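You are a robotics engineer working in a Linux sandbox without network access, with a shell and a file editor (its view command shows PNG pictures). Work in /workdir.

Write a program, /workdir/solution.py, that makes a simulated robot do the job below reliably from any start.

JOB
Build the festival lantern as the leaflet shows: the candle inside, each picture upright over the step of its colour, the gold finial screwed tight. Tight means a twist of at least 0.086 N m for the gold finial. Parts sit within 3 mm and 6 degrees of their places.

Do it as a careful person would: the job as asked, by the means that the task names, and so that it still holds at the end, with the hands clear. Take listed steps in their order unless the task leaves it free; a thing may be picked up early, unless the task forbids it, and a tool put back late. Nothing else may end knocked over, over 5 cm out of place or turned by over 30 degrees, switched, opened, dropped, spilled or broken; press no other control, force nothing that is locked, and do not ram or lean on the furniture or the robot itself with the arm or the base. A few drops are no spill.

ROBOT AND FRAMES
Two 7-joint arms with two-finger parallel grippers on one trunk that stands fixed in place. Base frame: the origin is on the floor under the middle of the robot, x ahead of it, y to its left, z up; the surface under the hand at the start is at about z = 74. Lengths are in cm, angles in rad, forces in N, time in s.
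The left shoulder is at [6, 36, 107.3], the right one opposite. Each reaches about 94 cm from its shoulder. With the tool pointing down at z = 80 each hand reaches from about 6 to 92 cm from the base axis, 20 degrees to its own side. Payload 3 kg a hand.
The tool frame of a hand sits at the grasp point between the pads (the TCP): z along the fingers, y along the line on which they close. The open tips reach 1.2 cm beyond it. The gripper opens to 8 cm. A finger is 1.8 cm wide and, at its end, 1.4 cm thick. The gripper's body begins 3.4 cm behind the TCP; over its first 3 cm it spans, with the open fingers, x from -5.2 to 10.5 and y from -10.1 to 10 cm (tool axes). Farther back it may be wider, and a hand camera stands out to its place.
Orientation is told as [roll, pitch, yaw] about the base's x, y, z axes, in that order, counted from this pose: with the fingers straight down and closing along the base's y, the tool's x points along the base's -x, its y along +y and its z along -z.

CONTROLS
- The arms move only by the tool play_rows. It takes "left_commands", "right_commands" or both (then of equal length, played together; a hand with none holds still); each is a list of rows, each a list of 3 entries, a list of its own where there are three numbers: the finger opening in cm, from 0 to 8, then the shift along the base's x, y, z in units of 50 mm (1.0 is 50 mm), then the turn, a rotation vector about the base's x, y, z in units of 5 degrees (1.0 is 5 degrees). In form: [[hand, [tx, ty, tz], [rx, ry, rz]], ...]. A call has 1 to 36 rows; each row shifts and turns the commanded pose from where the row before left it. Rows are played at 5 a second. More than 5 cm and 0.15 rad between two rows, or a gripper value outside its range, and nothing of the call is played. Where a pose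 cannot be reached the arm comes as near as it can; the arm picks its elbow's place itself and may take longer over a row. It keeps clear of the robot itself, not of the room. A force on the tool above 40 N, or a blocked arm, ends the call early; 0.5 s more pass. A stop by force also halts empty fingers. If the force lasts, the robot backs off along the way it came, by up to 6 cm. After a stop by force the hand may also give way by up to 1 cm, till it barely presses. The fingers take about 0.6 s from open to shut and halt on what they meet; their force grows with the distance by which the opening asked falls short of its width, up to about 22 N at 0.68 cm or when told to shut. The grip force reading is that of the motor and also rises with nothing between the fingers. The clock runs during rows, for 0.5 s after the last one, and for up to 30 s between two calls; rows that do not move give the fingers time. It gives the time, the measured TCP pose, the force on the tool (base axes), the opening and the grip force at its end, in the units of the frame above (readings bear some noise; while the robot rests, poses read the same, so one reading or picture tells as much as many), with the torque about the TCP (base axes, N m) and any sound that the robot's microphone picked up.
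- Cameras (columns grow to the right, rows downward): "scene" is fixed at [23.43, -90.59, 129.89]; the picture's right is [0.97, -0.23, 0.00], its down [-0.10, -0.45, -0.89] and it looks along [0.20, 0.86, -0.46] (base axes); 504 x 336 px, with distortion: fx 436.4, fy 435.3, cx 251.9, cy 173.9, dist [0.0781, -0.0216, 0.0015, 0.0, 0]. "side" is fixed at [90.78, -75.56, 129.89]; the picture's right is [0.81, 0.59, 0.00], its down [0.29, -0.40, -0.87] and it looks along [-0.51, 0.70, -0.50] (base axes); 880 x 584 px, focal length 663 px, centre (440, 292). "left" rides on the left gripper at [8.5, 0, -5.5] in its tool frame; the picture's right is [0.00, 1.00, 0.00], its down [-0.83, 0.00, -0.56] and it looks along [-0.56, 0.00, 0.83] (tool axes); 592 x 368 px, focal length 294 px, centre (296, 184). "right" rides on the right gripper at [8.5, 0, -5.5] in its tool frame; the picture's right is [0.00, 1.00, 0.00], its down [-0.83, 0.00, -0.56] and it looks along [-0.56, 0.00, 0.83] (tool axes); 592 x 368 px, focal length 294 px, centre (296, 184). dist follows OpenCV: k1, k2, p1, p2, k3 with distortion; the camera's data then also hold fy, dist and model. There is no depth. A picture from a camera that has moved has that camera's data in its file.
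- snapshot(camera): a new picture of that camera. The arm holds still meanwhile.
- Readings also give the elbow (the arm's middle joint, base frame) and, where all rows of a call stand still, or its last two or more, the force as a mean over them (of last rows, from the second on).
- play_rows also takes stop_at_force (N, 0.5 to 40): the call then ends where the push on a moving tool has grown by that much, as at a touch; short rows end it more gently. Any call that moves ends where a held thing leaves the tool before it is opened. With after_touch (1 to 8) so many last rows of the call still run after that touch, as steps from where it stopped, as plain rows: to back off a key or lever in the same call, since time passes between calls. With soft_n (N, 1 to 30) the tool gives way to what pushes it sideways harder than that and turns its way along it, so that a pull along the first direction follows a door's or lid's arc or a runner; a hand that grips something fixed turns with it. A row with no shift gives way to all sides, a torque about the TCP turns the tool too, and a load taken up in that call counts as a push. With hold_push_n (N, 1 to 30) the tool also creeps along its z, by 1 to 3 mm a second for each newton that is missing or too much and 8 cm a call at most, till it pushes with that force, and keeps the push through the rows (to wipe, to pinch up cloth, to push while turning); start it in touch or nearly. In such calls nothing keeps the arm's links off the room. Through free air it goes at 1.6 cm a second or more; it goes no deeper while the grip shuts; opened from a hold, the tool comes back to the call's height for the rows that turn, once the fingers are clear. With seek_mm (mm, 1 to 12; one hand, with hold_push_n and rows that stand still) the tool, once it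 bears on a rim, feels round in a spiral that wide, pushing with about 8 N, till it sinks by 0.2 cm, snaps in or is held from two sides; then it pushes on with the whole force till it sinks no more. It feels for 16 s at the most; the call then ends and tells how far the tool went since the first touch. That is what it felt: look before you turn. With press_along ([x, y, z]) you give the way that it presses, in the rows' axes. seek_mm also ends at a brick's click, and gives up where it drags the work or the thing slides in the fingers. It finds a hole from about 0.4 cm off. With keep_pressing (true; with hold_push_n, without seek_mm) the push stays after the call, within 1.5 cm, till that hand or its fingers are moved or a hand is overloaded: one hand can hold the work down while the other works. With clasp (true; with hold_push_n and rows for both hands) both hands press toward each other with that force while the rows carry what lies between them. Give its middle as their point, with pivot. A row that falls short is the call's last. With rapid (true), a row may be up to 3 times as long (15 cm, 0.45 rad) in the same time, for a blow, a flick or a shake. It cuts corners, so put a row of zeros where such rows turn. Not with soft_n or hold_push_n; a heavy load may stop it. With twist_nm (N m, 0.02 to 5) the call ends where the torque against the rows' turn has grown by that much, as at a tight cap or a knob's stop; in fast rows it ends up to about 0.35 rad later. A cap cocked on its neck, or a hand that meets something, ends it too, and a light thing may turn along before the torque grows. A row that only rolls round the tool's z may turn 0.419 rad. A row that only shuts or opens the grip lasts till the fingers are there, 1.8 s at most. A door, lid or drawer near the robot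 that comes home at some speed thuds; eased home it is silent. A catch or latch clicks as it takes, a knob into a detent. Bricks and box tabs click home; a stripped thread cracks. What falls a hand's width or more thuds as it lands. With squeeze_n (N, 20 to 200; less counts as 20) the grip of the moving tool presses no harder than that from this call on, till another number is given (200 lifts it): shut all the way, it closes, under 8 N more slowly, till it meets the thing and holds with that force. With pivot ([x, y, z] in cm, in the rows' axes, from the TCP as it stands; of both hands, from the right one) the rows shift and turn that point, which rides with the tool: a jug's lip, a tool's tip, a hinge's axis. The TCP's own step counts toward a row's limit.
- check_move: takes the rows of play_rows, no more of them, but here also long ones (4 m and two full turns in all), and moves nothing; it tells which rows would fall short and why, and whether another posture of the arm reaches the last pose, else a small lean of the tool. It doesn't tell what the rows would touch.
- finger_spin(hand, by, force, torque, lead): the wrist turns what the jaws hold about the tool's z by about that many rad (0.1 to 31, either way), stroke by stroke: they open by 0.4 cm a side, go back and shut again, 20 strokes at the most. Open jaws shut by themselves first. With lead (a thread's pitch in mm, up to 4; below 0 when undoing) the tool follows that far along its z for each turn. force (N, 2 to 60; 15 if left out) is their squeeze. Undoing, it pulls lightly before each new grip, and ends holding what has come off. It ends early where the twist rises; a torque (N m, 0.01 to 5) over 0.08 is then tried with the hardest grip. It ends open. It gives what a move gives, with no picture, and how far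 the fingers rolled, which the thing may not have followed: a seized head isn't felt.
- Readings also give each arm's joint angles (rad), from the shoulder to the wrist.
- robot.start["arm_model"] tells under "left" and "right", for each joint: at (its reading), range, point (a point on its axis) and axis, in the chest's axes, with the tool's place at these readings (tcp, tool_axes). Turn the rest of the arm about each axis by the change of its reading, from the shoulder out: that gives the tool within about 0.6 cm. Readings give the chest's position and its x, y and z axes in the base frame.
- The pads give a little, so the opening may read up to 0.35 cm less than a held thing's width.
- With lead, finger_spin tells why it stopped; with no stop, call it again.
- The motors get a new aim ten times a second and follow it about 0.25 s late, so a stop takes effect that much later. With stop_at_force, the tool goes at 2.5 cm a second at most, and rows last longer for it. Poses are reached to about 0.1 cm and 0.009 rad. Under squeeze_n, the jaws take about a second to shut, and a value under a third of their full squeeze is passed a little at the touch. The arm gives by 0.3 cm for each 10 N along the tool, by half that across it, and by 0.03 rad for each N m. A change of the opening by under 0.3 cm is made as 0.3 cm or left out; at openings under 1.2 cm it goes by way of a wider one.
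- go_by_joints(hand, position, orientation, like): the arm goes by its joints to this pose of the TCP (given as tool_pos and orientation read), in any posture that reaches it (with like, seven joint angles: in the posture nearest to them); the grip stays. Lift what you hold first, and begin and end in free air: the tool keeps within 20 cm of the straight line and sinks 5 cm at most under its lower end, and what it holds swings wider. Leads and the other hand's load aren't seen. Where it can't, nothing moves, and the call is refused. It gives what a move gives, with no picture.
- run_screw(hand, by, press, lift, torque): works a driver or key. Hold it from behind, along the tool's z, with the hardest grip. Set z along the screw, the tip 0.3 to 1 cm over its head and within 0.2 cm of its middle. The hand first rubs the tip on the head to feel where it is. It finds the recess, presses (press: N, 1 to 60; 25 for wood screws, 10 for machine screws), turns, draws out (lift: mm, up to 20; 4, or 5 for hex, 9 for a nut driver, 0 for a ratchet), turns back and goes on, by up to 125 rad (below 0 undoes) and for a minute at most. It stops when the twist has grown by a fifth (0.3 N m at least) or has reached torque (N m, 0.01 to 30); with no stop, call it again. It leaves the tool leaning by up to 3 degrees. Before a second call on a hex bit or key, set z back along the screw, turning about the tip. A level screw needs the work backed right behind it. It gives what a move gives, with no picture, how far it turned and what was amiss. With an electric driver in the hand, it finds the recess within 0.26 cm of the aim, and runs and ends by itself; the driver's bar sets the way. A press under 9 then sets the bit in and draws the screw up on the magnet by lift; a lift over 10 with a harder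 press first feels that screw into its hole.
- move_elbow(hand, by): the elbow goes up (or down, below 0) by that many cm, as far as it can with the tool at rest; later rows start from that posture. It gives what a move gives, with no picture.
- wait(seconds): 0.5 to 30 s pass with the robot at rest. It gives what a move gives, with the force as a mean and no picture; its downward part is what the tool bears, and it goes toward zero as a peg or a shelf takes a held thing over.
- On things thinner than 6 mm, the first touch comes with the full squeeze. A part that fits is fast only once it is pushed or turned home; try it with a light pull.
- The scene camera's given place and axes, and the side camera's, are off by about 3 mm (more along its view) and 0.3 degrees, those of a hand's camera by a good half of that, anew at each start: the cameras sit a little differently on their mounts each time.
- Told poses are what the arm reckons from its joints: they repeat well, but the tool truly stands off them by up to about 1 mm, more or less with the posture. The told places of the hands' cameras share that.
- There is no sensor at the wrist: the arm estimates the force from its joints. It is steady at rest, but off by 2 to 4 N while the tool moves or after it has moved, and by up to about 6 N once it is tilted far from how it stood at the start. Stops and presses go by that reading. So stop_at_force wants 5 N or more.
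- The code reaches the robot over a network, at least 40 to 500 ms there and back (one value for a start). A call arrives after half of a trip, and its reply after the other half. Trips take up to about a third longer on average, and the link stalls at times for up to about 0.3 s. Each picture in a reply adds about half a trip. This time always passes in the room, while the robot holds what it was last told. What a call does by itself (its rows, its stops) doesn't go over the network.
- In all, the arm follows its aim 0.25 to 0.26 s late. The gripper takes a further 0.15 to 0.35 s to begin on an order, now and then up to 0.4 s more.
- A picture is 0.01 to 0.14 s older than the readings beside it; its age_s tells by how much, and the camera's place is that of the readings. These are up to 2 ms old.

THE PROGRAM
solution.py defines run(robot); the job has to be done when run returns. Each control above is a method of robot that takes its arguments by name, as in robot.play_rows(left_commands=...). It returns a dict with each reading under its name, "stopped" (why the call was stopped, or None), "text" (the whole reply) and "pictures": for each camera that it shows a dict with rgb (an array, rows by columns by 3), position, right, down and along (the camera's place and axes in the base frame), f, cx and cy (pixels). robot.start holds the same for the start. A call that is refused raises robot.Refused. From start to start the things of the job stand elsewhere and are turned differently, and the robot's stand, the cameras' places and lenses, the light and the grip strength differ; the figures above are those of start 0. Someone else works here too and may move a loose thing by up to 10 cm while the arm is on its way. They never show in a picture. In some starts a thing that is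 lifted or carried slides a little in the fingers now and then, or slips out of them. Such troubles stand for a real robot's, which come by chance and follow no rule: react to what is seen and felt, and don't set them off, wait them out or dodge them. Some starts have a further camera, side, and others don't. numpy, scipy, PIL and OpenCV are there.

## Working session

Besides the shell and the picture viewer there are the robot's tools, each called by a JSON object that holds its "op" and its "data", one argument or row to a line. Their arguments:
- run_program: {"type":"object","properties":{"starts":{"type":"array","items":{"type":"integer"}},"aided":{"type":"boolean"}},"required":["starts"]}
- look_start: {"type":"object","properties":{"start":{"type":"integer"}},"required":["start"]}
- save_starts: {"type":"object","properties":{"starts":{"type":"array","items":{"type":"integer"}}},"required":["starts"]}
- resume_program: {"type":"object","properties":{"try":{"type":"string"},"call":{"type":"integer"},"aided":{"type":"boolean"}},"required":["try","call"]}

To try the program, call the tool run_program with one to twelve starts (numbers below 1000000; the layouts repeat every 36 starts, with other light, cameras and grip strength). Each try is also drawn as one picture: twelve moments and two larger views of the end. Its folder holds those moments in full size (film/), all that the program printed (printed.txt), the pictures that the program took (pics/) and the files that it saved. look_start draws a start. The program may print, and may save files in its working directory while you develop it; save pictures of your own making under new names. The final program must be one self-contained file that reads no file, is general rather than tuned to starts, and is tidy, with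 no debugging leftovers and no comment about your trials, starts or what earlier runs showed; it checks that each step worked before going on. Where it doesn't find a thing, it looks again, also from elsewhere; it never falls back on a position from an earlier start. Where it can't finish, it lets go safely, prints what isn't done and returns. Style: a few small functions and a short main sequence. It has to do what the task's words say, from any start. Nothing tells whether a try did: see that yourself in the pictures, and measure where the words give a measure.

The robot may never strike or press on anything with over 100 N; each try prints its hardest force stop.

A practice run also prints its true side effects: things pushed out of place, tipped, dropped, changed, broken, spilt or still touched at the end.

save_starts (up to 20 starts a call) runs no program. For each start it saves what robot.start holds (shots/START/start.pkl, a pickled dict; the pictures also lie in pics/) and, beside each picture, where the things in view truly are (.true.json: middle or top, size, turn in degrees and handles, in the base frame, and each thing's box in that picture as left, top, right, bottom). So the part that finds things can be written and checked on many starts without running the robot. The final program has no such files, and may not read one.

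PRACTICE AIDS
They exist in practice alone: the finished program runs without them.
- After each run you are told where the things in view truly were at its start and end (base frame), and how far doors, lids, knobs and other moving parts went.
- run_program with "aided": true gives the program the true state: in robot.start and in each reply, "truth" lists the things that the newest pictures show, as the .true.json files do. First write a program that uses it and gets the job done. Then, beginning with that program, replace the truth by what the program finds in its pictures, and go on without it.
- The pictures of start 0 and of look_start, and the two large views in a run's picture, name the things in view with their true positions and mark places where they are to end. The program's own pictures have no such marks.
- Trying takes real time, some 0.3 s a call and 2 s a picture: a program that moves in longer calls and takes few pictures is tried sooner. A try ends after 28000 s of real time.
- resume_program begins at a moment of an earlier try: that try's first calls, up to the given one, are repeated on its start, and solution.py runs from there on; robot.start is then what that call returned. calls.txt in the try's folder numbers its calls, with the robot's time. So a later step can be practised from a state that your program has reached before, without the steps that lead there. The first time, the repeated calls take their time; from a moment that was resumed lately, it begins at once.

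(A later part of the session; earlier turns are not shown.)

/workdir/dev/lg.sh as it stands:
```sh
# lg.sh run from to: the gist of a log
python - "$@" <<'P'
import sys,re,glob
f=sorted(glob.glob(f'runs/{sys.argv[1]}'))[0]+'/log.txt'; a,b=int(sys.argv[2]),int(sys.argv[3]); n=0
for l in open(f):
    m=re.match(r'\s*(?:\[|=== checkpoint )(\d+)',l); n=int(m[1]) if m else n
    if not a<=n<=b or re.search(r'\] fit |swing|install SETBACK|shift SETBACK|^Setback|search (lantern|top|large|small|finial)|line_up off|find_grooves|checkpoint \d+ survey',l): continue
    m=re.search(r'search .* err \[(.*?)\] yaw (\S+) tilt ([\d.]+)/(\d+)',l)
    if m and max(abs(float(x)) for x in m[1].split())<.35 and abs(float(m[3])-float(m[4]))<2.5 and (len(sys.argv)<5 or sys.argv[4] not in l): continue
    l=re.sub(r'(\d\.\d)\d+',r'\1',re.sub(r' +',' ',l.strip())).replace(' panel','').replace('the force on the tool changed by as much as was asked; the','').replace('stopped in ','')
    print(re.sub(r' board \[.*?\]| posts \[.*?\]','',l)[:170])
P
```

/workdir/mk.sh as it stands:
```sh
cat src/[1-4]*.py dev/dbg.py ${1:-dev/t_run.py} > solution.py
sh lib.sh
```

```bash
cd /workdir && cat dev/dbg.py dev/t_run.py dev/hd.py dev/t_res.py dev/g.sh; ls dev
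```

```text
# ---- development only
import pickle as _pk, time as _tm, functools as _ft
np.set_printoptions(precision=3,suppress=True,linewidth=200)
_N=[0]; _pic=[0]
import builtins as _bi
def print(*a,**k):
    with open('log.txt','a') as f: _bi.print(*a,file=f)
    if not str(a[0]).startswith(('   [','[','===')): _bi.print(*a)
class _Rob:
    def __init__(s,r): s._r=r; s.start=r.start; s.Refused=r.Refused
    def __getattr__(s,n):
        f=getattr(s._r,n)
        def g(**k):
            r=f(**k); _N[0]+=1
            if n=='check_move' and 'short' in r['text']: print(f'   [{_N[0]}] check:',r['text'][:150])
            if r.get('stopped'): print(f'   [{_N[0]}] STOP',r['stopped'][:90],[(r.get(h+'_wrist_force'),r.get(h+'_tool_pos')) for h in('left','right') if h+'_commands' in k],r.get('sound'))
            if n=='go_by_joints': print(f'   [{_N[0]}] swing',k['hand'],r[k['hand']+'_elbow'],'moved',round(norm(np.array(k['position'])-r[k['hand']+'_tool_pos']),2))
            if n=='finger_spin' or 'twist_nm' in k or 'seek_mm' in k: print(f'[{_N[0]}]',n,r.get('stopped'),r.get('fingers rolled'),r.get('strokes'),[r.get(k['hand']+x) for x in('_tool_pos','_wrist_force')] if 'hand' in k else '')
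            return r
        return g
def _tw(T): return np.r_[T[:3,3],turn_of(T)]
_fit=fit; _insearch=[0]; _shots={}
def fit(part,views,scene,spread,*a,**k):
    p0=part.pose; _fit(part,views,scene,spread,*a,**k)
    if _insearch[0]: return
    m,n=outline_match(part,views,scene); e=misses(views,[nearest_edges(v,part,scene,DETAIL[-1]) for v in views],part.pose)
    print(f'   [{_N[0]}] fit {part.name}{" (held)" if np.array_equal(spread,GRIPPED) else ""} d={_tw(inv(p0)@part.pose)} out={m:.2f}/{n} det={(abs(e)<.5).mean() if len(e) else 0:.2f}/{len(e)}'+_true(part))
    _keep(part,views,scene,p0)
def _keep(part,views,scene,p0):
    if part.name in('lantern','board'): return
    _shots.setdefault(_N[0],[]).append(dict(name=part.name,i=([_job.plinth]+_job.parts).index(part),before=p0,after=part.pose,poses=[p.pose for p in [_job.plinth]+_job.parts],views=[v.n for v in views],corr=[inv(v.told)@v.camera for v in views]))
_search=search
def search(part,views,scene,*a,**k):
    _insearch[0]=1; p0=part.pose; s=_search(part,views,scene,*a,**k); _insearch[0]=0
    print(f'   [{_N[0]}] search {part.name} {s:.2f} at {part.middle()} tilt {np.degrees(tilt_of(part.pose)):.1f} yaw {np.degrees(lean_and_yaw(part.pose)[1]):.1f}'+_true(part)); _keep(part,views,scene,p0); return s
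_truth=[None]
def _true(part):
    th=_truth[0]
    if not th: return ''
    if isinstance(th,dict): th=th.get('things',[])
    key={'top frame':'frame'}.get(part.name,part.name).replace(' panel',' picture')
    c=[t for t in th if key in t['name'] and 'centre' in t]
    if not c: return ''
    t=min(c,key=lambda t:norm(np.array(t['centre'])-part.middle()))
    return f" | err {(part.middle()-t['centre']).round(2)} yaw {np.degrees(wrap(lean_and_yaw(part.pose)[1]-np.radians(t['yaw']),QUARTER)):.1f} tilt {np.degrees(tilt_of(part.pose)):.1f}/{t['tilt']}"
_look=Arm.look; _views={}
def _look2(s):
    r=s.robot.snapshot(camera=s.side); p=r['pictures'][s.side]; v=View(p,float(s.read('finger_gap')),s.correction); v.n=_N[0]; p=dict(p,truth=r.get('truth')); _truth[0]=r.get('truth')
    _pk.dump((p,float(s.read('finger_gap'))),open(f'v{v.n:04d}.pkl','wb')); return v
Arm.look=_look2
def _log(cls,name,show):
    f=getattr(cls,name,None)
    if f is None: return
    def g(s,*a,**k):
        try: r=f(s,*a,**k)
        except Setback as e: print(f'[{_N[0]}] {name} SETBACK {e}'); raise
        t=show(s,r,*a)
        if t: print(f'[{_N[0]}] {name}',t)
        return r
    setattr(cls,name,g)
def _desc(a,T): c=a.coordinates(T); return f'{c[:3].round(1)} lean {np.degrees(norm(c[3:6])):.0f} yaw {np.degrees(c[6]):.0f} strain {a.strain(T):.1f}'
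_log(Job,'plan',lambda s,r,p,g,*a:f'{p.name}: none' if not r else f'{p.name}: {r[0].side} take {_desc(r[0],p.pose@r[1])} give {_desc(r[0],r[2]@r[1])}')
def _elb(a):
    c=np.cross(a.wrist(a.tool())-a.shoulder,(0,0,1)); return (a.read('elbow')-a.shoulder)@c/norm(c)
_cross=Job.cross
def _cross2(s,a,g):
    _cross(s,a,g); d=apart(a.tool(),g)
    if d[0]>0.4 or d[1]>0.03 or abs(_elb(a))>6: print(f'   [{_N[0]}] cross {a.side} short {d[0]:.2f} {d[1]:.2f} elbow {_elb(a):.1f} {a.read("elbow")} at {_desc(a,a.tool())}')
Job.cross=_cross2
def _posts():
    th=_truth[0] or []
    if isinstance(th,dict): th=th.get('things',[])
    return [t['tilt'] for t in th if 'post' in t['name']]
_log(Job,'find_grooves',lambda s,r,*a:f'posts {_posts()}')
_log(Arm,'calibrate',lambda a,r:f'{_tw(a.correction)}')
_log(Job,'pick',lambda s,r,a,*x:f"gap {a.read('finger_gap')} force {a.read('grip_force')}")
_log(Job,'line_up',lambda s,r,a,t:f"off {_tw(inv(s.seat_of(a.load)@t)@a.load.pose)} f {a.read('wrist_force')}")
_log(Job,'lower',lambda s,r,a,*x:f"left {r:.2f} f {a.read('wrist_force')} posts {_posts()}")
_log(Job,'check_seated',lambda s,r,a,p:f"{p.name} {_tw(inv(s.plinth.pose@p.seat)@p.pose)}")
_log(Job,'confirm',lambda s,r,a,p,h:f'{p.name} {_tw(inv(s.seat_of(p))@p.pose)}')
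_log(Job,'fell_home',lambda s,r,p:r and p.name)
_log(Job,'set_down',lambda s,r,a,p:'done')
_log(Job,'inspect',lambda s,r,p:f"{p.name} at {p.middle()} tilt {np.degrees(tilt_of(p.pose)):.0f} slope {np.degrees(np.arccos(abs(p.pose[2,1]))):.0f} board {_tw(s.board.pose)}"+_true(p))
_log(Job,'scoop',lambda s,r,p:r and 'done')
_log(Job,'make_room',lambda s,r,p:f'{r}')
_log(Job,'clear_lane',lambda s,r,p,f,l:r and f'to {l[-1]}')
_log(Job,'retrieve',lambda s,r,p:_ckpt('shifted '+p.name))
_sc=scooping
def scooping(h,l,s,b,c):
    r=_sc(h,l,s,b,c)
    if c>1: print(f'[{_N[0]}] scooping length {l} slope {h[2,1]:.2f} across {h[:2,1]} z {r[0][1][2,3]*10:.1f}')
    return r
_tr=Arm.trace
def _tr2(a,s,p): print(f'[{_N[0]}] trace from z {s[2,3]*10:.1f} to {p[0][1][2,3]*10:.1f} f',a.read('wrist_force')); return _tr(a,s,p)
Arm.trace=_tr2
_log(Job,'plough',lambda s,r,a,sd,p,q:f'{q.name} along {p.name}')
_log(Job,'lift',lambda s,r,a,p,g:f"gap {a.read('finger_gap')}" if p.lies() else '')
_log(Job,'drag',lambda s,r,p:f'{r} to {put(inv(s.board.pose),p.middle())}')
_log(Job,'tighten',lambda s,r,p:f'tight {_tw(inv(s.seat_of(p))@p.pose)}')
_log(Job,'survey',lambda s,r:_ckpt('survey'))
_log(Job,'install',lambda s,r,p:_ckpt(p.name))
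def _ckpt(tag):
    _pk.dump(dict(n=_N[0],poses=[(p.pose,p.seated,p.home) for p in [_job.plinth]+_job.parts],board=_job.board.pose,corr=[a.correction for a in _job.arms],op=[a.opening for a in _job.arms]),open(f'ck{_N[0]:04d}.pkl','wb')); print(f'=== checkpoint {_N[0]} {tag}')
    _pk.dump(_shots,open('shots.pkl','wb'))
def _load(job,f):
    c=_pk.load(open(f,'rb')); _N[0]=c['n']; job.board.pose=c.get('board')
    for p,(a,b,st) in zip([job.plinth]+job.parts,c['poses']): p.pose,p.seated,p.home=a,b,st
    for a,x,o in zip(job.arms,c['corr'],c['op']): a.correction,a.opening=x,o
_init=Job.__init__
def _init2(s,robot):
    global _job; _job=s; _init(s,robot)
Job.__init__=_init2
_catch=Exception
def _guard(f):
    import traceback
    try: f()
    except _catch as e: print('CRASH',repr(e)[:200],[(t.name,t.lineno) for t in traceback.extract_tb(e.__traceback__)][-4:])
    finally: _pk.dump(_shots,open('shots.pkl','wb'))
_run=run
def run(robot):
    _guard(lambda:(_run(_Rob(robot)),print('cpu',round(_tm.process_time()))))
def _resume(robot):
    import base64
    open('ck.pkl','wb').write(base64.b64decode(_CK))
    r=_Rob(robot); r.start=dict(robot.start); r.start.update({k:v for k,v in robot.wait(seconds=0.5).items() if k!='pictures'})
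    if 'arm_model' not in r.start: r.start['arm_model']=_pk.loads(base64.b64decode(_AM))
    job=Job(r); _load(job,'ck.pkl'); _N[0]+=1; return job
_run=run
def run(robot):
    global Job
    job=_resume(robot); job.get_ready=lambda:None; Job=lambda r:job
    _guard(lambda:_run(robot))
sh dev/lg.sh $1 $2 $3 | sed 's/ | err \[[^]]*\] yaw [^ ]* tilt/ |/; s/ strain / s/g; s/ hand): *c\? */ /; s/\] None//' | cut -c1-130 | grep -v "checkpoint\|lower left -\?0.[0123]\|pick gap\|set_down done\|scoop done\|: none\|retrieve SETBACK\|scoop SETBACK\|pick SETBACK\|check_seated\|search "
a.png
b.png
base.py
c.png
cams.py
corners.npy
dbg.py
dims.py
dims2.py
dims3.py
drops.py
e1.py
e2.py
ed.py
fake.py
fixL0.pkl
fixR0.pkl
g.sh
hd.py
inhand.py
landed.py
lg.sh
lib.py
lo.py
m.py
m_scene0.png
m_scene1.png
m_scene2.png
m_side0.png
m_side1.png
m_side2.png
mc.py
mont.py
mp.py
off.py
pancrop.py
plans.py
pv.py
resurvey.py
sh.py
simu.py
sitst.py
summ.py
t1.py
t2.py
t3.py
t4.py
t5.py
t6.py
t7.py
t_a.py
t_b.py
t_c.py
t_dr.py
t_drop.py
t_p.py
t_res.py
t_run.py
t_s.py
t_survey.py
t_tmp.py
tops.pkl
tops.py
tops0.pkl
tops1.pkl
tops2.py
tv.py
vis.py
x.py
xp.py
y.py
z.py
```

```bash
cd /workdir && sh mk.sh && cat lib.sh && (time OMP_NUM_THREADS=1 S=a timeout 550 python dev/simu.py 3) 2>&1 | tail -15
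```

```text
cat src/[1-4]*.py > dev/lib.py
The lantern is built and the finial is tight.
cpu 49
off seat: []

real	0m49.227s
user	0m48.617s
sys	0m0.906s
```

{"op": "run_program", "data": {
  "starts": [10,12,15,16,17,18,20,22,23,24,26,27]
}}

```text
start 10: the program ran to its end; ended at 792 s after 413 calls; force stops 0; side effects: none; picture: runs/058_start10/film.png
truly, at the start (base frame, cm): lantern plinth middle [53.8, 2.3, 76.4], turned -90.0 degrees; battery candle middle [33.2, -7.9, 77.8], turned -79.0 degrees; lantern post middle [38.8, 34.8, 81.4], turned -90.0 degrees; lantern post middle [38.8, 28.8, 81.4], turned -90.0 degrees; lantern post middle [38.8, 22.8, 81.4], turned -90.0 degrees; lantern post middle [38.8, 16.8, 81.4], turned -90.0 degrees; yellow picture panel middle [37.7, -13.7, 80.4], turned 0.0 degrees; blue picture panel middle [37.7, -19.3, 80.4], turned 0.0 degrees; orange picture panel middle [37.7, -24.9, 80.4], turned 0.0 degrees; purple picture panel middle [37.7, -30.5, 80.4], turned 0.0 degrees; top frame middle [56.3, 20.1, 79.3], turned -90.0 degrees; large roof middle [58.7, -20.3, 76.7], turned -114.0 degrees; small roof middle [52.2, 40.5, 76.4], turned 113.0 degrees; gold finial middle [28.5, 14.7, 75.6], turned -179.0 degrees; green craft board middle [47.8, 2.3, 75.3], turned -90.0 degrees; lantern leaflet middle [84.6, 27.6, 87.3], turned -94.0 degrees
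truly, at the end (base frame, cm): lantern plinth middle [53.8, 2.3, 76.4], turned -90.0 degrees; battery candle middle [53.8, 2.2, 79.3], turned -43.0 degrees; lantern post middle [48.8, 7.3, 82.8], turned -90.0 degrees; lantern post middle [58.8, 7.2, 82.8], turned -92.0 degrees; lantern post middle [48.8, -2.7, 82.8], turned -92.0 degrees; lantern post middle [58.8, -2.8, 82.8], turned -90.0 degrees; yellow picture panel middle [48.8, 2.3, 82.8], turned 89.0 degrees; blue picture panel middle [53.7, -2.8, 82.8], turned -1.0 degrees; orange picture panel middle [58.8, 2.2, 82.8], turned 89.0 degrees; purple picture panel middle [53.9, 7.3, 82.8], turned -1.0 degrees; top frame middle [53.8, 2.3, 92.4], turned -91.0 degrees; large roof middle [53.7, 2.3, 91.1], turned -90.0 degrees; small roof middle [53.8, 2.2, 94.0], turned 90.0 degrees; gold finial middle [53.8, 2.3, 97.0], turned 86.0 degrees
Setback: no hand can take the finial.
The lantern is built and the finial is tight.
cpu 76

start 12: the program ran to its end; ended at 941 s after 469 calls; force stops 0; side effects: none; picture: runs/058_start12/film.png
truly, at the start (base frame, cm): lantern plinth middle [49.6, -4.2, 76.4], turned -18.0 degrees; battery candle middle [28.0, 18.7, 77.1], turned 52.0 degrees; lantern post middle [38.5, 26.3, 81.4], turned -90.0 degrees; lantern post middle [38.5, 20.3, 81.4], turned -90.0 degrees; lantern post middle [38.5, 14.3, 81.4], turned -90.0 degrees; lantern post middle [38.5, 8.3, 81.4], turned -90.0 degrees; yellow picture panel middle [37.5, -22.2, 80.4], turned 0.0 degrees; blue picture panel middle [37.5, -27.8, 80.4], turned 0.0 degrees; orange picture panel middle [37.5, -33.4, 80.4], turned 0.0 degrees; purple picture panel middle [37.5, -39.0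, 80.4], turned 0.0 degrees; top frame middle [47.6, 18.4, 79.3], turned 90.0 degrees; large roof middle [56.4, -35.6, 76.7], turned -44.0 degrees; small roof middle [52.7, 32.7, 76.3], turned -87.0 degrees; gold finial middle [30.7, -12.4, 76.8], turned 42.0 degrees; lantern leaflet middle [84.7, 20.4, 87.3], turned -78.0 degrees; green craft board middle [47.5, -6.2, 75.3], turned -90.0 degrees
truly, at the end (base frame, cm): lantern plinth middle [49.6, -4.2, 76.4], turned -19.0 degrees; lantern post middle [46.5, 2.2, 82.8], turned -109.0 degrees; lantern post middle [55.9, -1.1, 82.8], turned -110.0 degrees; lantern post middle [43.3, -7.3, 82.8], turned -108.0 degrees; lantern post middle [52.8, -10.5, 82.8], turned -109.0 degrees; yellow picture panel middle [47.9, -8.9, 82.8], turned 161.0 degrees; blue picture panel middle [54.4, -5.7, 82.8], turned 72.0 degrees; orange picture panel middle [51.3, 0.6, 82.8], turned 162.0 degrees; purple picture panel middle [44.9, -2.5, 82.8], turned 70.0 degrees; top frame middle [49.6, -4.2, 92.4], turned 71.0 degrees; large roof middle [49.7, -4.2, 91.1], turned -19.0 degrees; small roof middle [49.7, -4.2, 94.0], turned -109.0 degrees; gold finial middle [49.6, -4.2, 97.0], turned 76.0 degrees
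Setback: the post left the fingers.
Setback: a post is out of its place.
The lantern is built and the finial is tight.
cpu 89

start 15: the program ran to its end; ended at 835 s after 378 calls; force stops 0; side effects: none; picture: runs/058_start15/film.png
truly, at the start (base frame, cm): lantern plinth middle [43.9, -9.3, 76.4], turned 15.0 degrees; battery candle middle [28.2, 2.7, 77.8], turned -90.0 degrees; lantern post middle [33.5, 26.3, 81.4], turned -90.0 degrees; lantern post middle [33.5, 20.3, 81.4], turned -90.0 degrees; lantern post middle [33.5, 14.3, 81.4], turned -90.0 degrees; lantern post middle [33.5, 8.3, 81.4], turned -90.0 degrees; yellow picture panel middle [32.5, -22.2, 80.4], turned 0.0 degrees; blue picture panel middle [32.5, -27.8, 80.4], turned 0.0 degrees; orange picture panel middle [32.5, -33.4, 80.4], turned 0.0 degrees; purple picture panel middle [32.5, -39.0, 80.4], turned 0.0 degrees; top frame middle [51.0, 11.6, 79.3], turned -90.0 degrees; large roof middle [47.8, -31.8, 76.7], turned 75.0 degrees; small roof middle [54.8, 25.3, 76.6], turned -90.0 degrees; gold finial middle [28.1, -12.6, 76.8], turned -135.0 degrees; lantern leaflet middle [73.7, 8.1, 87.3], turned -86.0 degrees; green craft board middle [42.5, -6.2, 75.3], turned -90.0 degrees
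truly, at the end (base frame, cm): lantern plinth middle [43.9, -9.3, 76.4], turned 15.0 degrees; battery candle middle [43.9, -9.3, 79.5], turned -116.0 degrees; lantern post middle [47.5, -3.1, 82.8], turned -165.0 degrees; lantern post middle [37.8, -5.8, 82.8], turned -76.0 degrees; lantern post middle [50.1, -12.8, 82.8], turned -75.0 degrees; lantern post middle [40.4, -15.4, 82.8], turned -76.0 degrees; yellow picture panel middle [45.4, -14.1, 82.8], turned 14.0 degrees; blue picture panel middle [48.8, -8.0, 82.8], turned 105.0 degrees; orange picture panel middle [42.7, -4.5, 82.8], turned 15.0 degrees; purple picture panel middle [39.1, -10.5, 82.8], turned 105.0 degrees; top frame middle [44.0, -9.3, 92.4], turned -75.0 degrees; large roof middle [43.9, -9.3, 91.1], turned 105.0 degrees; small roof middle [43.9, -9.3, 94.0], turned -75.0 degrees; gold finial middle [44.0, -9.3, 97.0], turned 143.0 degrees
The lantern is built and the finial is tight.
cpu 47

start 16: the program ran to its end; ended at 722 s after 377 calls; force stops 0; side effects: none; picture: runs/058_start16/film.png
truly, at the start (base frame, cm): lantern plinth middle [56.6, 0.2, 76.4], turned 2.0 degrees; battery candle middle [43.2, -1.7, 77.8], turned 39.0 degrees; lantern post middle [44.1, 30.7, 81.4], turned -90.0 degrees; lantern post middle [44.1, 24.7, 81.4], turned -90.0 degrees; lantern post middle [44.1, 18.7, 81.4], turned -90.0 degrees; lantern post middle [44.1, 12.7, 81.4], turned -90.0 degrees; yellow picture panel middle [43.1, -17.8, 80.4], turned 0.0 degrees; blue picture panel middle [43.2, -23.4, 80.4], turned 0.0 degrees; orange picture panel middle [43.2, -29.0, 80.4], turned 0.0 degrees; purple picture panel middle [43.2, -34.6, 80.4], turned 0.0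 degrees; top frame middle [61.6, 16.0, 79.3], turned -90.0 degrees; large roof middle [64.2, -30.6, 76.7], turned -74.0 degrees; small roof middle [52.9, 36.2, 76.4], turned -132.0 degrees; gold finial middle [34.7, -13.0, 76.2], turned 118.0 degrees; lantern leaflet middle [87.2, 21.2, 87.3], turned -105.0 degrees; green craft board middle [53.1, -1.8, 75.3], turned -90.0 degrees
truly, at the end (base frame, cm): lantern plinth middle [56.6, 0.2, 76.4], turned 2.0 degrees; battery candle middle [56.6, 0.2, 79.3], turned 12.0 degrees; lantern post middle [51.5, 5.0, 82.8], turned -90.0 degrees; lantern post middle [61.8, -4.6, 82.8], turned -89.0 degrees; lantern post middle [51.8, -5.0, 82.8], turned -88.0 degrees; yellow picture panel middle [56.7, -4.8, 82.8], turned 1.0 degrees; blue picture panel middle [61.6, 0.3, 82.8], turned 92.0 degrees; orange picture panel middle [56.5, 5.2, 82.8], turned 2.0 degrees; purple picture panel middle [51.6, 0.1, 82.8], turned 92.0 degrees; top frame middle [56.6, 0.2, 92.4], turned -89.0 degrees; large roof middle [56.6, 0.2, 91.1], turned 1.0 degrees; small roof middle [56.5, 0.2, 94.0], turned -178.0 degrees; gold finial middle [56.6, 0.2, 97.0], turned -157.0 degrees
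The lantern is built and the finial is tight.
cpu 52

start 17: the program ran to its end; ended at 709 s after 389 calls; force stops 0; side effects: none; picture: runs/058_start17/film.png
truly, at the start (base frame, cm): lantern plinth middle [48.5, -1.2, 76.4], turned -90.0 degrees; battery candle middle [26.8, 15.0, 77.8], turned -103.0 degrees; lantern post middle [33.5, 31.3, 81.4], turned -90.0 degrees; lantern post middle [33.5, 25.3, 81.4], turned -90.0 degrees; lantern post middle [33.5, 19.3, 81.4], turned -90.0 degrees; lantern post middle [33.5, 13.3, 81.4], turned -90.0 degrees; yellow picture panel middle [32.5, -17.2, 80.4], turned 0.0 degrees; blue picture panel middle [32.5, -22.8, 80.4], turned 0.0 degrees; orange picture panel middle [32.5, -28.4, 80.4], turned 0.0 degrees; purple picture panel middle [32.5, -34.0, 80.4], turned 0.0 degrees; top frame middle [48.1, 16.1, 79.3], turned -76.0 degrees; large roof middle [52.2, -31.6, 76.7], turned 147.0 degrees; small roof middle [50.4, 34.9, 76.6], turned -85.0 degrees; gold finial middle [23.8, -5.3, 76.2], turned -112.0 degrees; lantern leaflet middle [79.8, 15.8, 87.3], turned -105.0 degrees; yellow t-shirt middle [61.6, -51.2, 75.2], its own corners (two of the hem, then the upper outer ends) [[49.1, -44.1, 74.2], [50.4, -43.8, 75.2], [59.2, -52.2, 75.6], [59.7, -53.8, 74.5]], the middle of its top edge [51.8, -58.3, 74.9], 25% lying open
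truly, at the end (base frame, cm): lantern plinth middle [48.5, -1.2, 76.4], turned -90.0 degrees; battery candle middle [48.5, -1.2, 79.3], turned -71.0 degrees; lantern post middle [43.5, 3.9, 82.8], turned 180.0 degrees; lantern post middle [53.5, 3.8, 82.8], turned -92.0 degrees; lantern post middle [43.4, -6.2, 82.8], turned -90.0 degrees; lantern post middle [53.5, -6.2, 82.8], turned -91.0 degrees; yellow picture panel middle [43.5, -1.1, 82.8], turned 89.0 degrees; blue picture panel middle [48.4, -6.2, 82.8], turned 179.0 degrees; orange picture panel middle [53.5, -1.3, 82.8], turned 89.0 degrees; purple picture panel middle [48.5, 3.8, 82.8], turned -1.0 degrees; top frame middle [48.4, -1.2, 92.4], turned -91.0 degrees; large roof middle [48.5, -1.2, 91.1], turned 179.0 degrees; small roof middle [48.4, -1.2, 94.0], turned -91.0 degrees; gold finial middle [48.4, -1.2, 97.0], turned -32.0 degrees; yellow t-shirt middle [61.6, -51.2, 75.2], its own corners (two of the hem, then the upper outer ends) [[49.1, -44.1, 74.2], [50.4, -43.8, 75.2], [59.2, -52.2, 75.6], [59.7, -53.8, 74.5]], the middle of its top edge [51.8, -58.3, 74.9], 25% lying open
The lantern is built and the finial is tight.
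cpu 53

start 18: the program ran to its end; ended at 871 s after 376 calls; force stops 0; side effects: none; picture: runs/058_start18/film.png
truly, at the start (base frame, cm): lantern plinth middle [57.0, 0.0, 76.4], turned -90.0 degrees; battery candle middle [39.4, 0.1, 77.8], turned 75.0 degrees; lantern post middle [41.8, 32.4, 81.4], turned -90.0 degrees; lantern post middle [41.8, 26.4, 81.4], turned -90.0 degrees; lantern post middle [41.9, 20.4, 81.4], turned -90.0 degrees; lantern post middle [41.9, 14.4, 81.4], turned -90.0 degrees; yellow picture panel middle [41.1, -16.1, 80.4], turned 0.0 degrees; blue picture panel middle [41.1, -21.7, 80.4], turned 0.0 degrees; orange picture panel middle [41.1, -27.3, 80.4], turned 0.0 degrees; purple picture panel middle [41.2, -32.9, 80.4], turned 0.0 degrees; top frame middle [53.3, 18.7, 79.3], turned -157.0 degrees; large roof middle [62.4, -22.6, 76.7], turned 79.0 degrees; small roof middle [61.1, 36.5, 76.6], turned 51.0 degrees; gold finial middle [38.7, -11.2, 76.8], turned -75.0 degrees; lantern leaflet middle [87.5, 27.1, 87.3], turned -96.0 degrees; yellow t-shirt middle [71.6, -51.2, 75.2], its own corners (two of the hem, then the upper outer ends) [[59.1, -44.1, 74.2], [60.4, -43.8, 75.2], [69.2, -52.2, 75.6], [69.7, -53.8, 74.5]], the middle of its top edge [61.8, -58.3, 74.9], 25% lying open
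truly, at the end (base frame, cm): lantern plinth middle [57.0, 0.0, 76.4], turned -90.0 degrees; battery candle middle [57.0, 0.1, 79.3], turned 29.0 degrees; lantern post middle [62.0, 5.0, 82.8], turned -90.0 degrees; lantern post middle [52.0, 5.0, 82.8], turned -90.0 degrees; lantern post middle [62.0, -5.0, 82.8], turned -91.0 degrees; lantern post middle [52.0, -5.0, 82.8], turned -89.0 degrees; yellow picture panel middle [52.0, 0.1, 82.8], turned 89.0 degrees; blue picture panel middle [57.0, -5.0, 82.8], turned 0.0 degrees; orange picture panel middle [62.1, 0.1, 82.8], turned 90.0 degrees; purple picture panel middle [57.1, 5.1, 82.8], turned 0.0 degrees; top frame middle [57.0, 0.0, 92.4], turned 179.0 degrees; large roof middle [57.0, 0.0, 91.1], turned 89.0 degrees; small roof middle [57.0, 0.1, 94.0], turned -1.0 degrees; gold finial middle [57.0, 0.0, 97.0], turned -55.0 degrees
The lantern is built and the finial is tight.
cpu 53

start 20: the program ran to its end; ended at 766 s after 402 calls; force stops 0; side effects: none; picture: runs/058_start20/film.png
truly, at the start (base frame, cm): lantern plinth middle [50.2, -2.5, 76.4], turned 107.0 degrees; battery candle middle [26.2, 15.5, 77.8], turned -164.0 degrees; lantern post middle [32.9, 31.6, 81.4], turned -90.0 degrees; lantern post middle [32.9, 25.6, 81.4], turned -90.0 degrees; lantern post middle [32.9, 19.6, 81.4], turned -90.0 degrees; lantern post middle [33.0, 13.6, 81.4], turned -90.0 degrees; yellow picture panel middle [32.1, -16.9, 80.4], turned 0.0 degrees; blue picture panel middle [32.2, -22.5, 80.4], turned 0.0 degrees; orange picture panel middle [32.2, -28.1, 80.4], turned 0.0 degrees; purple picture panel middle [32.2, -33.7, 80.4], turned 0.0 degrees; top frame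 middle [45.3, 17.0, 79.3], turned 18.0 degrees; large roof middle [49.6, -27.1, 76.7], turned 98.0 degrees; small roof middle [48.6, 34.9, 76.6], turned 166.0 degrees; gold finial middle [26.9, -9.0, 76.8], turned -122.0 degrees; lantern leaflet middle [75.8, 25.1, 87.3], turned -92.0 degrees; green craft board middle [42.1, -0.8, 75.3], turned -90.0 degrees
truly, at the end (base frame, cm): lantern plinth middle [50.2, -2.5, 76.4], turned 107.0 degrees; battery candle middle [50.2, -2.5, 79.3], turned -92.0 degrees; lantern post middle [53.5, 3.8, 82.8], turned -164.0 degrees; lantern post middle [43.9, 0.9, 82.8], turned -164.0 degrees; lantern post middle [56.4, -5.8, 82.8], turned -74.0 degrees; lantern post middle [46.8, -8.7, 82.8], turned -73.0 degrees; yellow picture panel middle [55.0, -1.1, 82.8], turned 107.0 degrees; blue picture panel middle [48.6, 2.3, 82.8], turned 16.0 degrees; orange picture panel middle [45.3, -3.8, 82.8], turned 106.0 degrees; purple picture panel middle [51.5, -7.3, 82.8], turned 16.0 degrees; top frame middle [50.1, -2.5, 92.4], turned 17.0 degrees; large roof middle [50.2, -2.4, 91.1], turned 107.0 degrees; small roof middle [50.1, -2.4, 94.0], turned 107.0 degrees; gold finial middle [50.1, -2.5, 97.0], turned -110.0 degrees; yellow t-shirt middle [61.6, -51.1, 75.2], its own corners (two of the hem, then the upper outer ends) [[49.1, -44.0, 74.2], [50.4, -43.7, 75.2], [59.2, -52.2, 75.6], [59.7, -53.8, 74.5]], the middle of its top edge [51.9, -58.3, 74.9], 25% lying open
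Setback: the candle is not where it was.
The lantern is built and the finial is tight.
cpu 75

start 22: the program ran to its end; ended at 720 s after 377 calls; force stops 0; side effects: none; picture: runs/058_start22/film.png
truly, at the start (base frame, cm): lantern plinth middle [54.5, 2.1, 76.4], turned 96.0 degrees; battery candle middle [33.5, -6.0, 77.8], turned 93.0 degrees; lantern post middle [37.6, 36.5, 81.4], turned -91.0 degrees; lantern post middle [37.6, 30.5, 81.4], turned -91.0 degrees; lantern post middle [37.5, 24.5, 81.4], turned -91.0 degrees; lantern post middle [37.5, 18.5, 81.4], turned -91.0 degrees; yellow picture panel middle [36.1, -12.0, 80.4], turned -1.0 degrees; blue picture panel middle [36.1, -17.6, 80.4], turned -1.0 degrees; orange picture panel middle [36.0, -23.2, 80.4], turned -1.0 degrees; purple picture panel middle [36.0, -28.8, 80.4], turned -1.0 degrees; top frame middle [51.9, 22.2, 79.3], turned 179.0 degrees; large roof middle [56.4, -24.0, 76.7], turned -122.0 degrees; small roof middle [57.7, 36.6, 76.6], turned 30.0 degrees; gold finial middle [29.5, 7.1, 76.8], turned -126.0 degrees; green craft board middle [46.3, 3.9, 75.3], turned -91.0 degrees; lantern leaflet middle [82.5, 26.9, 87.3], turned -81.0 degrees
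truly, at the end (base frame, cm): lantern plinth middle [54.5, 2.1, 76.4], turned 96.0 degrees; lantern post middle [58.9, 7.6, 82.8], turned -85.0 degrees; lantern post middle [49.0, 6.5, 82.8], turned -85.0 degrees; lantern post middle [60.0, -2.3, 82.8], turned -85.0 degrees; lantern post middle [50.0, -3.4, 82.8], turned -85.0 degrees; yellow picture panel middle [59.5, 2.5, 82.8], turned 95.0 degrees; blue picture panel middle [54.1, 7.1, 82.8], turned 5.0 degrees; orange picture panel middle [49.5, 1.6, 82.8], turned 95.0 degrees; purple picture panel middle [54.9, -2.9, 82.8], turned 5.0 degrees; top frame middle [54.5, 2.1, 92.4], turned -175.0 degrees; large roof middle [54.5, 2.1, 91.1], turned -85.0 degrees; small roof middle [54.5, 2.1, 94.0], turned 5.0 degrees; gold finial middle [54.5, 2.1, 97.0], turned -130.0 degrees
The lantern is built and the finial is tight.
cpu 56

start 23: the program ran to its end; ended at 1436 s after 722 calls; force stops 0; side effects: none; picture: runs/058_start23/film.png
truly, at the start (base frame, cm): lantern plinth middle [58.1, -5.1, 76.4], turned -90.0 degrees; battery candle middle [43.1, -1.9, 77.8], turned 88.0 degrees; lantern post middle [43.2, 27.5, 81.4], turned -90.0 degrees; lantern post middle [43.2, 21.5, 81.4], turned -90.0 degrees; lantern post middle [43.2, 15.5, 81.4], turned -90.0 degrees; lantern post middle [43.2, 9.5, 81.4], turned -90.0 degrees; yellow picture panel middle [42.1, -21.0, 80.4], turned 0.0 degrees; blue picture panel middle [42.1, -26.6, 80.4], turned 0.0 degrees; orange picture panel middle [42.1, -32.2, 80.4], turned 0.0 degrees; purple picture panel middle [42.1, -37.8, 80.4], turned 0.0 degrees; top frame middle [60.7, 12.7, 79.3], turned -90.0 degrees; large roof middle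 [64.2, -31.0, 76.7], turned 80.0 degrees; small roof middle [57.9, 27.5, 76.6], turned -99.0 degrees; gold finial middle [38.9, -11.7, 76.8], turned -124.0 degrees; lantern leaflet middle [83.0, 21.9, 87.3], turned -88.0 degrees; green craft board middle [52.1, -5.1, 75.3], turned -90.0 degrees
truly, at the end (base frame, cm): lantern plinth middle [58.1, -5.1, 76.4], turned -90.0 degrees; battery candle middle [58.1, -5.1, 79.3], turned 75.0 degrees; lantern post middle [53.2, -0.1, 82.8], turned -91.0 degrees; lantern post middle [63.2, -0.1, 82.8], turned -92.0 degrees; lantern post middle [53.1, -10.1, 82.8], turned -91.0 degrees; lantern post middle [63.1, -10.1, 82.8], turned 178.0 degrees; yellow picture panel middle [53.1, -4.9, 82.8], turned 89.0 degrees; blue picture panel middle [58.2, -10.1, 82.8], turned 179.0 degrees; orange picture panel middle [63.2, -5.1, 82.8], turned 89.0 degrees; purple picture panel middle [58.3, -0.1, 82.8], turned -1.0 degrees; top frame middle [58.2, -5.1, 92.4], turned -91.0 degrees; large roof middle [58.1, -5.1, 91.1], turned 89.0 degrees; small roof middle [58.2, -5.1, 94.0], turned -91.0 degrees; gold finial middle [58.2, -5.1, 97.0], turned -146.0 degrees
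Setback: a post is out of its place.
Setback: a post is out of its place.
Setback: the fingers missed the blue panel.
Setback: the fingers missed the blue panel.
Setback: the blue panel left the fingers.
Setback: no hand can take the post.
The lantern is built and the finial is tight.
cpu 174

start 24: the program ran to its end; ended at 776 s after 403 calls; force stops 0; side effects: none; picture: runs/058_start24/film.png
truly, at the start (base frame, cm): lantern plinth middle [61.9, -3.4, 76.4], turned -10.0 degrees; battery candle middle [33.1, 24.5, 77.1], turned -80.0 degrees; lantern post middle [43.5, 31.3, 81.4], turned -90.0 degrees; lantern post middle [43.5, 25.3, 81.4], turned -90.0 degrees; lantern post middle [43.5, 19.3, 81.4], turned -90.0 degrees; lantern post middle [43.5, 13.3, 81.4], turned -90.0 degrees; yellow picture panel middle [42.5, -17.2, 80.4], turned 0.0 degrees; blue picture panel middle [42.5, -22.8, 80.4], turned 0.0 degrees; orange picture panel middle [42.5, -28.4, 80.4], turned 0.0 degrees; purple picture panel middle [42.5, -34.0, 80.4], turned 0.0 degrees; top frame middle [61.0, 16.6, 79.3], turned -90.0 degrees; large roof middle [64.9, -29.2, 76.7], turned -78.0 degrees; small roof middle [61.1, 34.0, 76.6], turned 141.0 degrees; gold finial middle [49.3, 9.9, 76.8], turned -61.0 degrees; lantern leaflet middle [82.9, 30.7, 87.3], turned -87.0 degrees; green craft board middle [52.5, -1.2, 75.3], turned -90.0 degrees
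truly, at the end (base frame, cm): lantern plinth middle [61.9, -3.4, 76.4], turned -10.0 degrees; battery candle middle [61.9, -3.4, 79.3], turned -179.0 degrees; lantern post middle [57.8, 2.4, 82.8], turned -102.0 degrees; lantern post middle [67.7, 0.7, 82.8], turned -101.0 degrees; lantern post middle [56.1, -7.4, 82.8], turned -100.0 degrees; lantern post middle [66.0, -9.2, 82.8], turned -102.0 degrees; yellow picture panel middle [61.0, -8.3, 82.8], turned -11.0 degrees; blue picture panel middle [66.8, -4.4, 82.8], turned 80.0 degrees; orange picture panel middle [62.7, 1.5, 82.8], turned -11.0 degrees; purple picture panel middle [57.0, -2.4, 82.8], turned 79.0 degrees; top frame middle [61.9, -3.4, 92.4], turned -101.0 degrees; large roof middle [61.9, -3.4, 91.1], turned -11.0 degrees; small roof middle [62.0, -3.4, 94.0], turned 79.0 degrees; gold finial middle [61.9, -3.4, 97.0], turned -129.0 degrees
Setback: the finial left the fingers.
The lantern is built and the finial is tight.
cpu 67

start 26: the program ran to its end; ended at 797 s after 428 calls; force stops 0; side effects: none; picture: runs/058_start26/film.png
truly, at the start (base frame, cm): lantern plinth middle [49.6, -5.5, 76.4], turned 95.0 degrees; battery candle middle [29.3, 13.0, 77.8], turned 43.0 degrees; lantern post middle [36.3, 26.8, 81.4], turned -88.0 degrees; lantern post middle [36.5, 20.8, 81.4], turned -88.0 degrees; lantern post middle [36.7, 14.8, 81.4], turned -88.0 degrees; lantern post middle [37.0, 8.8, 81.4], turned -88.0 degrees; yellow picture panel middle [37.0, -21.7, 80.4], turned 2.0 degrees; blue picture panel middle [37.2, -27.3, 80.4], turned 2.0 degrees; orange picture panel middle [37.4, -32.9, 80.4], turned 2.0 degrees; purple picture panel middle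 [37.6, -38.5, 80.4], turned 2.0 degrees; top frame middle [54.3, 12.8, 79.3], turned -88.0 degrees; large roof middle [59.7, -31.6, 76.7], turned -148.0 degrees; small roof middle [45.6, 27.7, 76.6], turned 142.0 degrees; gold finial middle [32.3, -14.4, 76.8], turned -66.0 degrees; lantern leaflet middle [84.8, 10.0, 87.3], turned -83.0 degrees; green craft board middle [46.5, -5.3, 75.3], turned -88.0 degrees
truly, at the end (base frame, cm): lantern plinth middle [49.6, -5.5, 76.4], turned 95.0 degrees; battery candle middle [49.6, -5.5, 79.3], turned -73.0 degrees; lantern post middle [54.2, -0.1, 82.8], turned -86.0 degrees; lantern post middle [44.1, -0.9, 82.8], turned -85.0 degrees; lantern post middle [55.0, -10.1, 82.8], turned -86.0 degrees; lantern post middle [45.0, -10.9, 82.8], turned -86.0 degrees; yellow picture panel middle [54.6, -5.1, 82.8], turned 94.0 degrees; blue picture panel middle [49.2, -0.5, 82.8], turned 4.0 degrees; orange picture panel middle [44.6, -5.9, 82.8], turned 94.0 degrees; purple picture panel middle [50.0, -10.5, 82.8], turned 4.0 degrees; top frame middle [49.6, -5.5, 92.4], turned -86.0 degrees; large roof middle [49.6, -5.5, 91.1], turned -85.0 degrees; small roof middle [49.6, -5.4, 94.0], turned 94.0 degrees; gold finial middle [49.6, -5.5, 97.0], turned -42.0 degrees
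Setback: the lantern is not where it was.
The lantern is built and the finial is tight.
cpu 65

start 27: the program ran to its end; ended at 973 s after 535 calls; force stops 0; side effects: none; picture: runs/058_start27/film.png
truly, at the start (base frame, cm): lantern plinth middle [56.1, -5.4, 76.4], turned 174.0 degrees; battery candle middle [30.9, -13.3, 77.8], turned 87.0 degrees; lantern post middle [38.5, 31.3, 81.4], turned -90.0 degrees; lantern post middle [38.5, 25.3, 81.4], turned -90.0 degrees; lantern post middle [38.5, 19.3, 81.4], turned -90.0 degrees; lantern post middle [38.5, 13.3, 81.4], turned -90.0 degrees; yellow picture panel middle [37.5, -17.2, 80.4], turned 0.0 degrees; blue picture panel middle [37.5, -22.8, 80.4], turned 0.0 degrees; orange picture panel middle [37.5, -28.4, 80.4], turned 0.0 degrees; purple picture panel middle [37.5, -34.0, 80.4], turned 0.0 degrees; top frame middle [51.3, 14.6, 79.3], turned 17.0 degrees; large roof middle [56.6, -25.9, 76.7], turned -109.0 degrees; small roof middle [59.9, 36.9, 76.4], turned -169.0 degrees; gold finial middle [29.1, 8.8, 76.2], turned -61.0 degrees; yellow t-shirt middle [66.6, -51.2, 75.2], its own corners (two of the hem, then the upper outer ends) [[54.1, -44.1, 74.2], [55.4, -43.8, 75.2], [64.2, -52.2, 75.6], [64.7, -53.8, 74.5]], the middle of its top edge [56.8, -58.3, 74.9], 25% lying open; green craft board middle [47.5, -1.2, 75.3], turned -90.0 degrees
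truly, at the end (base frame, cm): lantern plinth middle [56.1, -5.4, 76.4], turned 174.0 degrees; lantern post middle [51.6, 0.1, 82.8], turned -96.0 degrees; lantern post middle [61.6, -0.9, 82.8], turned -97.0 degrees; lantern post middle [50.5, -9.9, 82.8], turned -96.0 degrees; lantern post middle [60.5, -10.9, 82.8], turned -96.0 degrees; yellow picture panel middle [56.5, -0.4, 82.8], turned -6.0 degrees; blue picture panel middle [51.0, -4.9, 82.8], turned 84.0 degrees; orange picture panel middle [55.4, -10.4, 82.8], turned -6.0 degrees; purple picture panel middle [61.0, -6.0, 82.8], turned 83.0 degrees; top frame middle [56.0, -5.4, 92.4], turned -6.0 degrees; large roof middle [56.0, -5.4, 91.1], turned -96.0 degrees; small roof middle [56.0, -5.4, 94.0], turned 174.0 degrees; gold finial middle [56.0, -5.4, 97.0], turned -161.0 degrees
Setback: a post is out of its place.
Setback: a post is out of its place.
Setback: the small roof left the fingers.
The lantern is built and the finial is tight.
cpu 111
```

```bash
cd /workdir; cat dev/lg.sh; echo; echo ---15; grep -n "" runs/058_start15/log.txt | sed -n 15,45p | cut -c1-200
```

```text
# lg.sh run from to: the gist of a log
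python - "$@" <<'P'
import sys,re,glob
f=sorted(glob.glob(f'runs/{sys.argv[1]}'))[0]+'/log.txt'; a,b=int(sys.argv[2]),int(sys.argv[3]); n=0
for l in open(f):
    m=re.match(r'\s*(?:\[|=== checkpoint )(\d+)',l); n=int(m[1]) if m else n
    if not a<=n<=b or re.search(r'\] fit |swing|install SETBACK|shift SETBACK|^Setback|search (lantern|top|large|small|finial)|line_up off|find_grooves|checkpoint \d+ survey',l): continue
    m=re.search(r'search .* err \[(.*?)\] yaw (\S+) tilt ([\d.]+)/(\d+)',l)
    if m and max(abs(float(x)) for x in m[1].split())<.35 and abs(float(m[3])-float(m[4]))<2.5 and (len(sys.argv)<5 or sys.argv[4] not in l): continue
    l=re.sub(r'(\d\.\d)\d+',r'\1',re.sub(r' +',' ',l.strip())).replace(' panel','').replace('the force on the tool changed by as much as was asked; the','').replace('stopped in ','')
    print(re.sub(r' board \[.*?\]| posts \[.*?\]','',l)[:170])
P

---15
15:   [14] search purple panel 1.52 at [ 32.543 -39.035  80.427] tilt 0.1 yaw 0.2
16:   [14] search orange panel 1.57 at [ 32.521 -33.427  80.421] tilt 0.2 yaw -0.0
17:   [14] search blue panel 1.38 at [ 32.51  -27.812  80.413] tilt 0.1 yaw 0.1
18:   [14] search yellow panel 1.27 at [ 32.467 -22.204  80.376] tilt 0.1 yaw 0.1
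19:=== checkpoint 14 survey
20:[15] plan candle: right take [28.1  2.7 77.9] lean 0 yaw 92 strain 0.0 give [43.8 -9.3 79.9] lean 0 yaw 75 strain 0.0
21:   [20] search candle 1.65 at [28.135  2.796 77.861] tilt 0.5 yaw -19.0
22:   [25] fit candle d=[ 0.013  0.031 -0.044 -0.002 -0.002  0.007] out=0.91/128 det=0.74/213
23:   [27] fit candle d=[ 0.044  0.005  0.001 -0.    -0.004  0.004] out=0.86/126 det=0.73/211
24:   [30] fit candle (held) d=[ 0.213  0.003 -0.087 -0.    -0.022 -0.001] out=0.93/99 det=0.69/160
25:[30] pick gap 3.74 force 30.3
26:   [33] fit candle (held) d=[ 0.028  0.007 -0.016  0.002 -0.001  0.   ] out=0.89/100 det=0.56/160
27:   [33] fit lantern d=[ 0.021  0.119  0.021 -0.001 -0.001  0.001] out=0.76/240 det=0.88/602
28:   [35] fit lantern d=[ 0.003 -0.042  0.012  0.    -0.001 -0.   ] out=0.76/238 det=0.89/601
29:[35] line_up off [-0.011 -0.003  1.222  0.003 -0.005  0.002] f [ 0.5 -0.6  0.6]
30:[36] lower left -0.05 f [1.2 0.5 2.7] posts []
31:   [40] fit candle d=[ 0.005 -0.084  0.086 -0.012  0.012 -0.005] out=0.91/133 det=0.82/247
32:[40] check_seated candle [ 0.005 -0.084  0.086 -0.012  0.012 -0.005]
33:=== checkpoint 40 candle
34:[42] plan post: left take [33.5 14.3 86.7] lean 0 yaw -90 strain 0.4 give [ 50.  -12.7  88.7] lean 0 yaw -75 strain 0.5
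35:   [46] search post 1.50 at [33.601 14.392 81.319] tilt 0.1 yaw -0.1
36:   [50] fit post d=[ 0.023  0.017 -0.003  0.001 -0.002  0.009] out=0.88/35 det=0.87/70
37:   [52] fit post d=[-0.06  -0.019  0.046  0.002 -0.003 -0.001] out=0.85/35 det=0.78/68
38:   [55] fit post (held) d=[ 0.15  -0.014 -0.093 -0.001  0.003 -0.003] out=0.86/30 det=0.85/60
39:[55] pick gap 1.8 force 29.9
40:   [58] fit post (held) d=[-0.078 -0.004  0.093 -0.    -0.007  0.002] out=0.75/56 det=0.91/75
41:   [58] fit lantern d=[ 0.132 -0.046 -0.115  0.004  0.    -0.002] out=0.89/379 det=0.71/765
42:   [60] fit lantern d=[ 0.022  0.001 -0.019  0.001  0.001  0.   ] out=0.86/374 det=0.69/757
43:[60] line_up off [ 0.029  0.029  1.607  0.002 -0.003  0.005] f [-0.1 -0.2  1.7]
44:[61] lower left 0.11 f [-0.7 -1.3  2. ] posts []
45:   [64] fit post d=[ 0.052  0.137  0.034 -0.003 -0.003  0.01 ] out=0.79/65 det=0.92/90
```

```bash
cd /workdir && sh dev/g.sh runs/058_start23 0 800 | head -150
```

```text
Traceback (most recent call last):
  File "<stdin>", line 2, in <module>
IndexError: list index out of range
```

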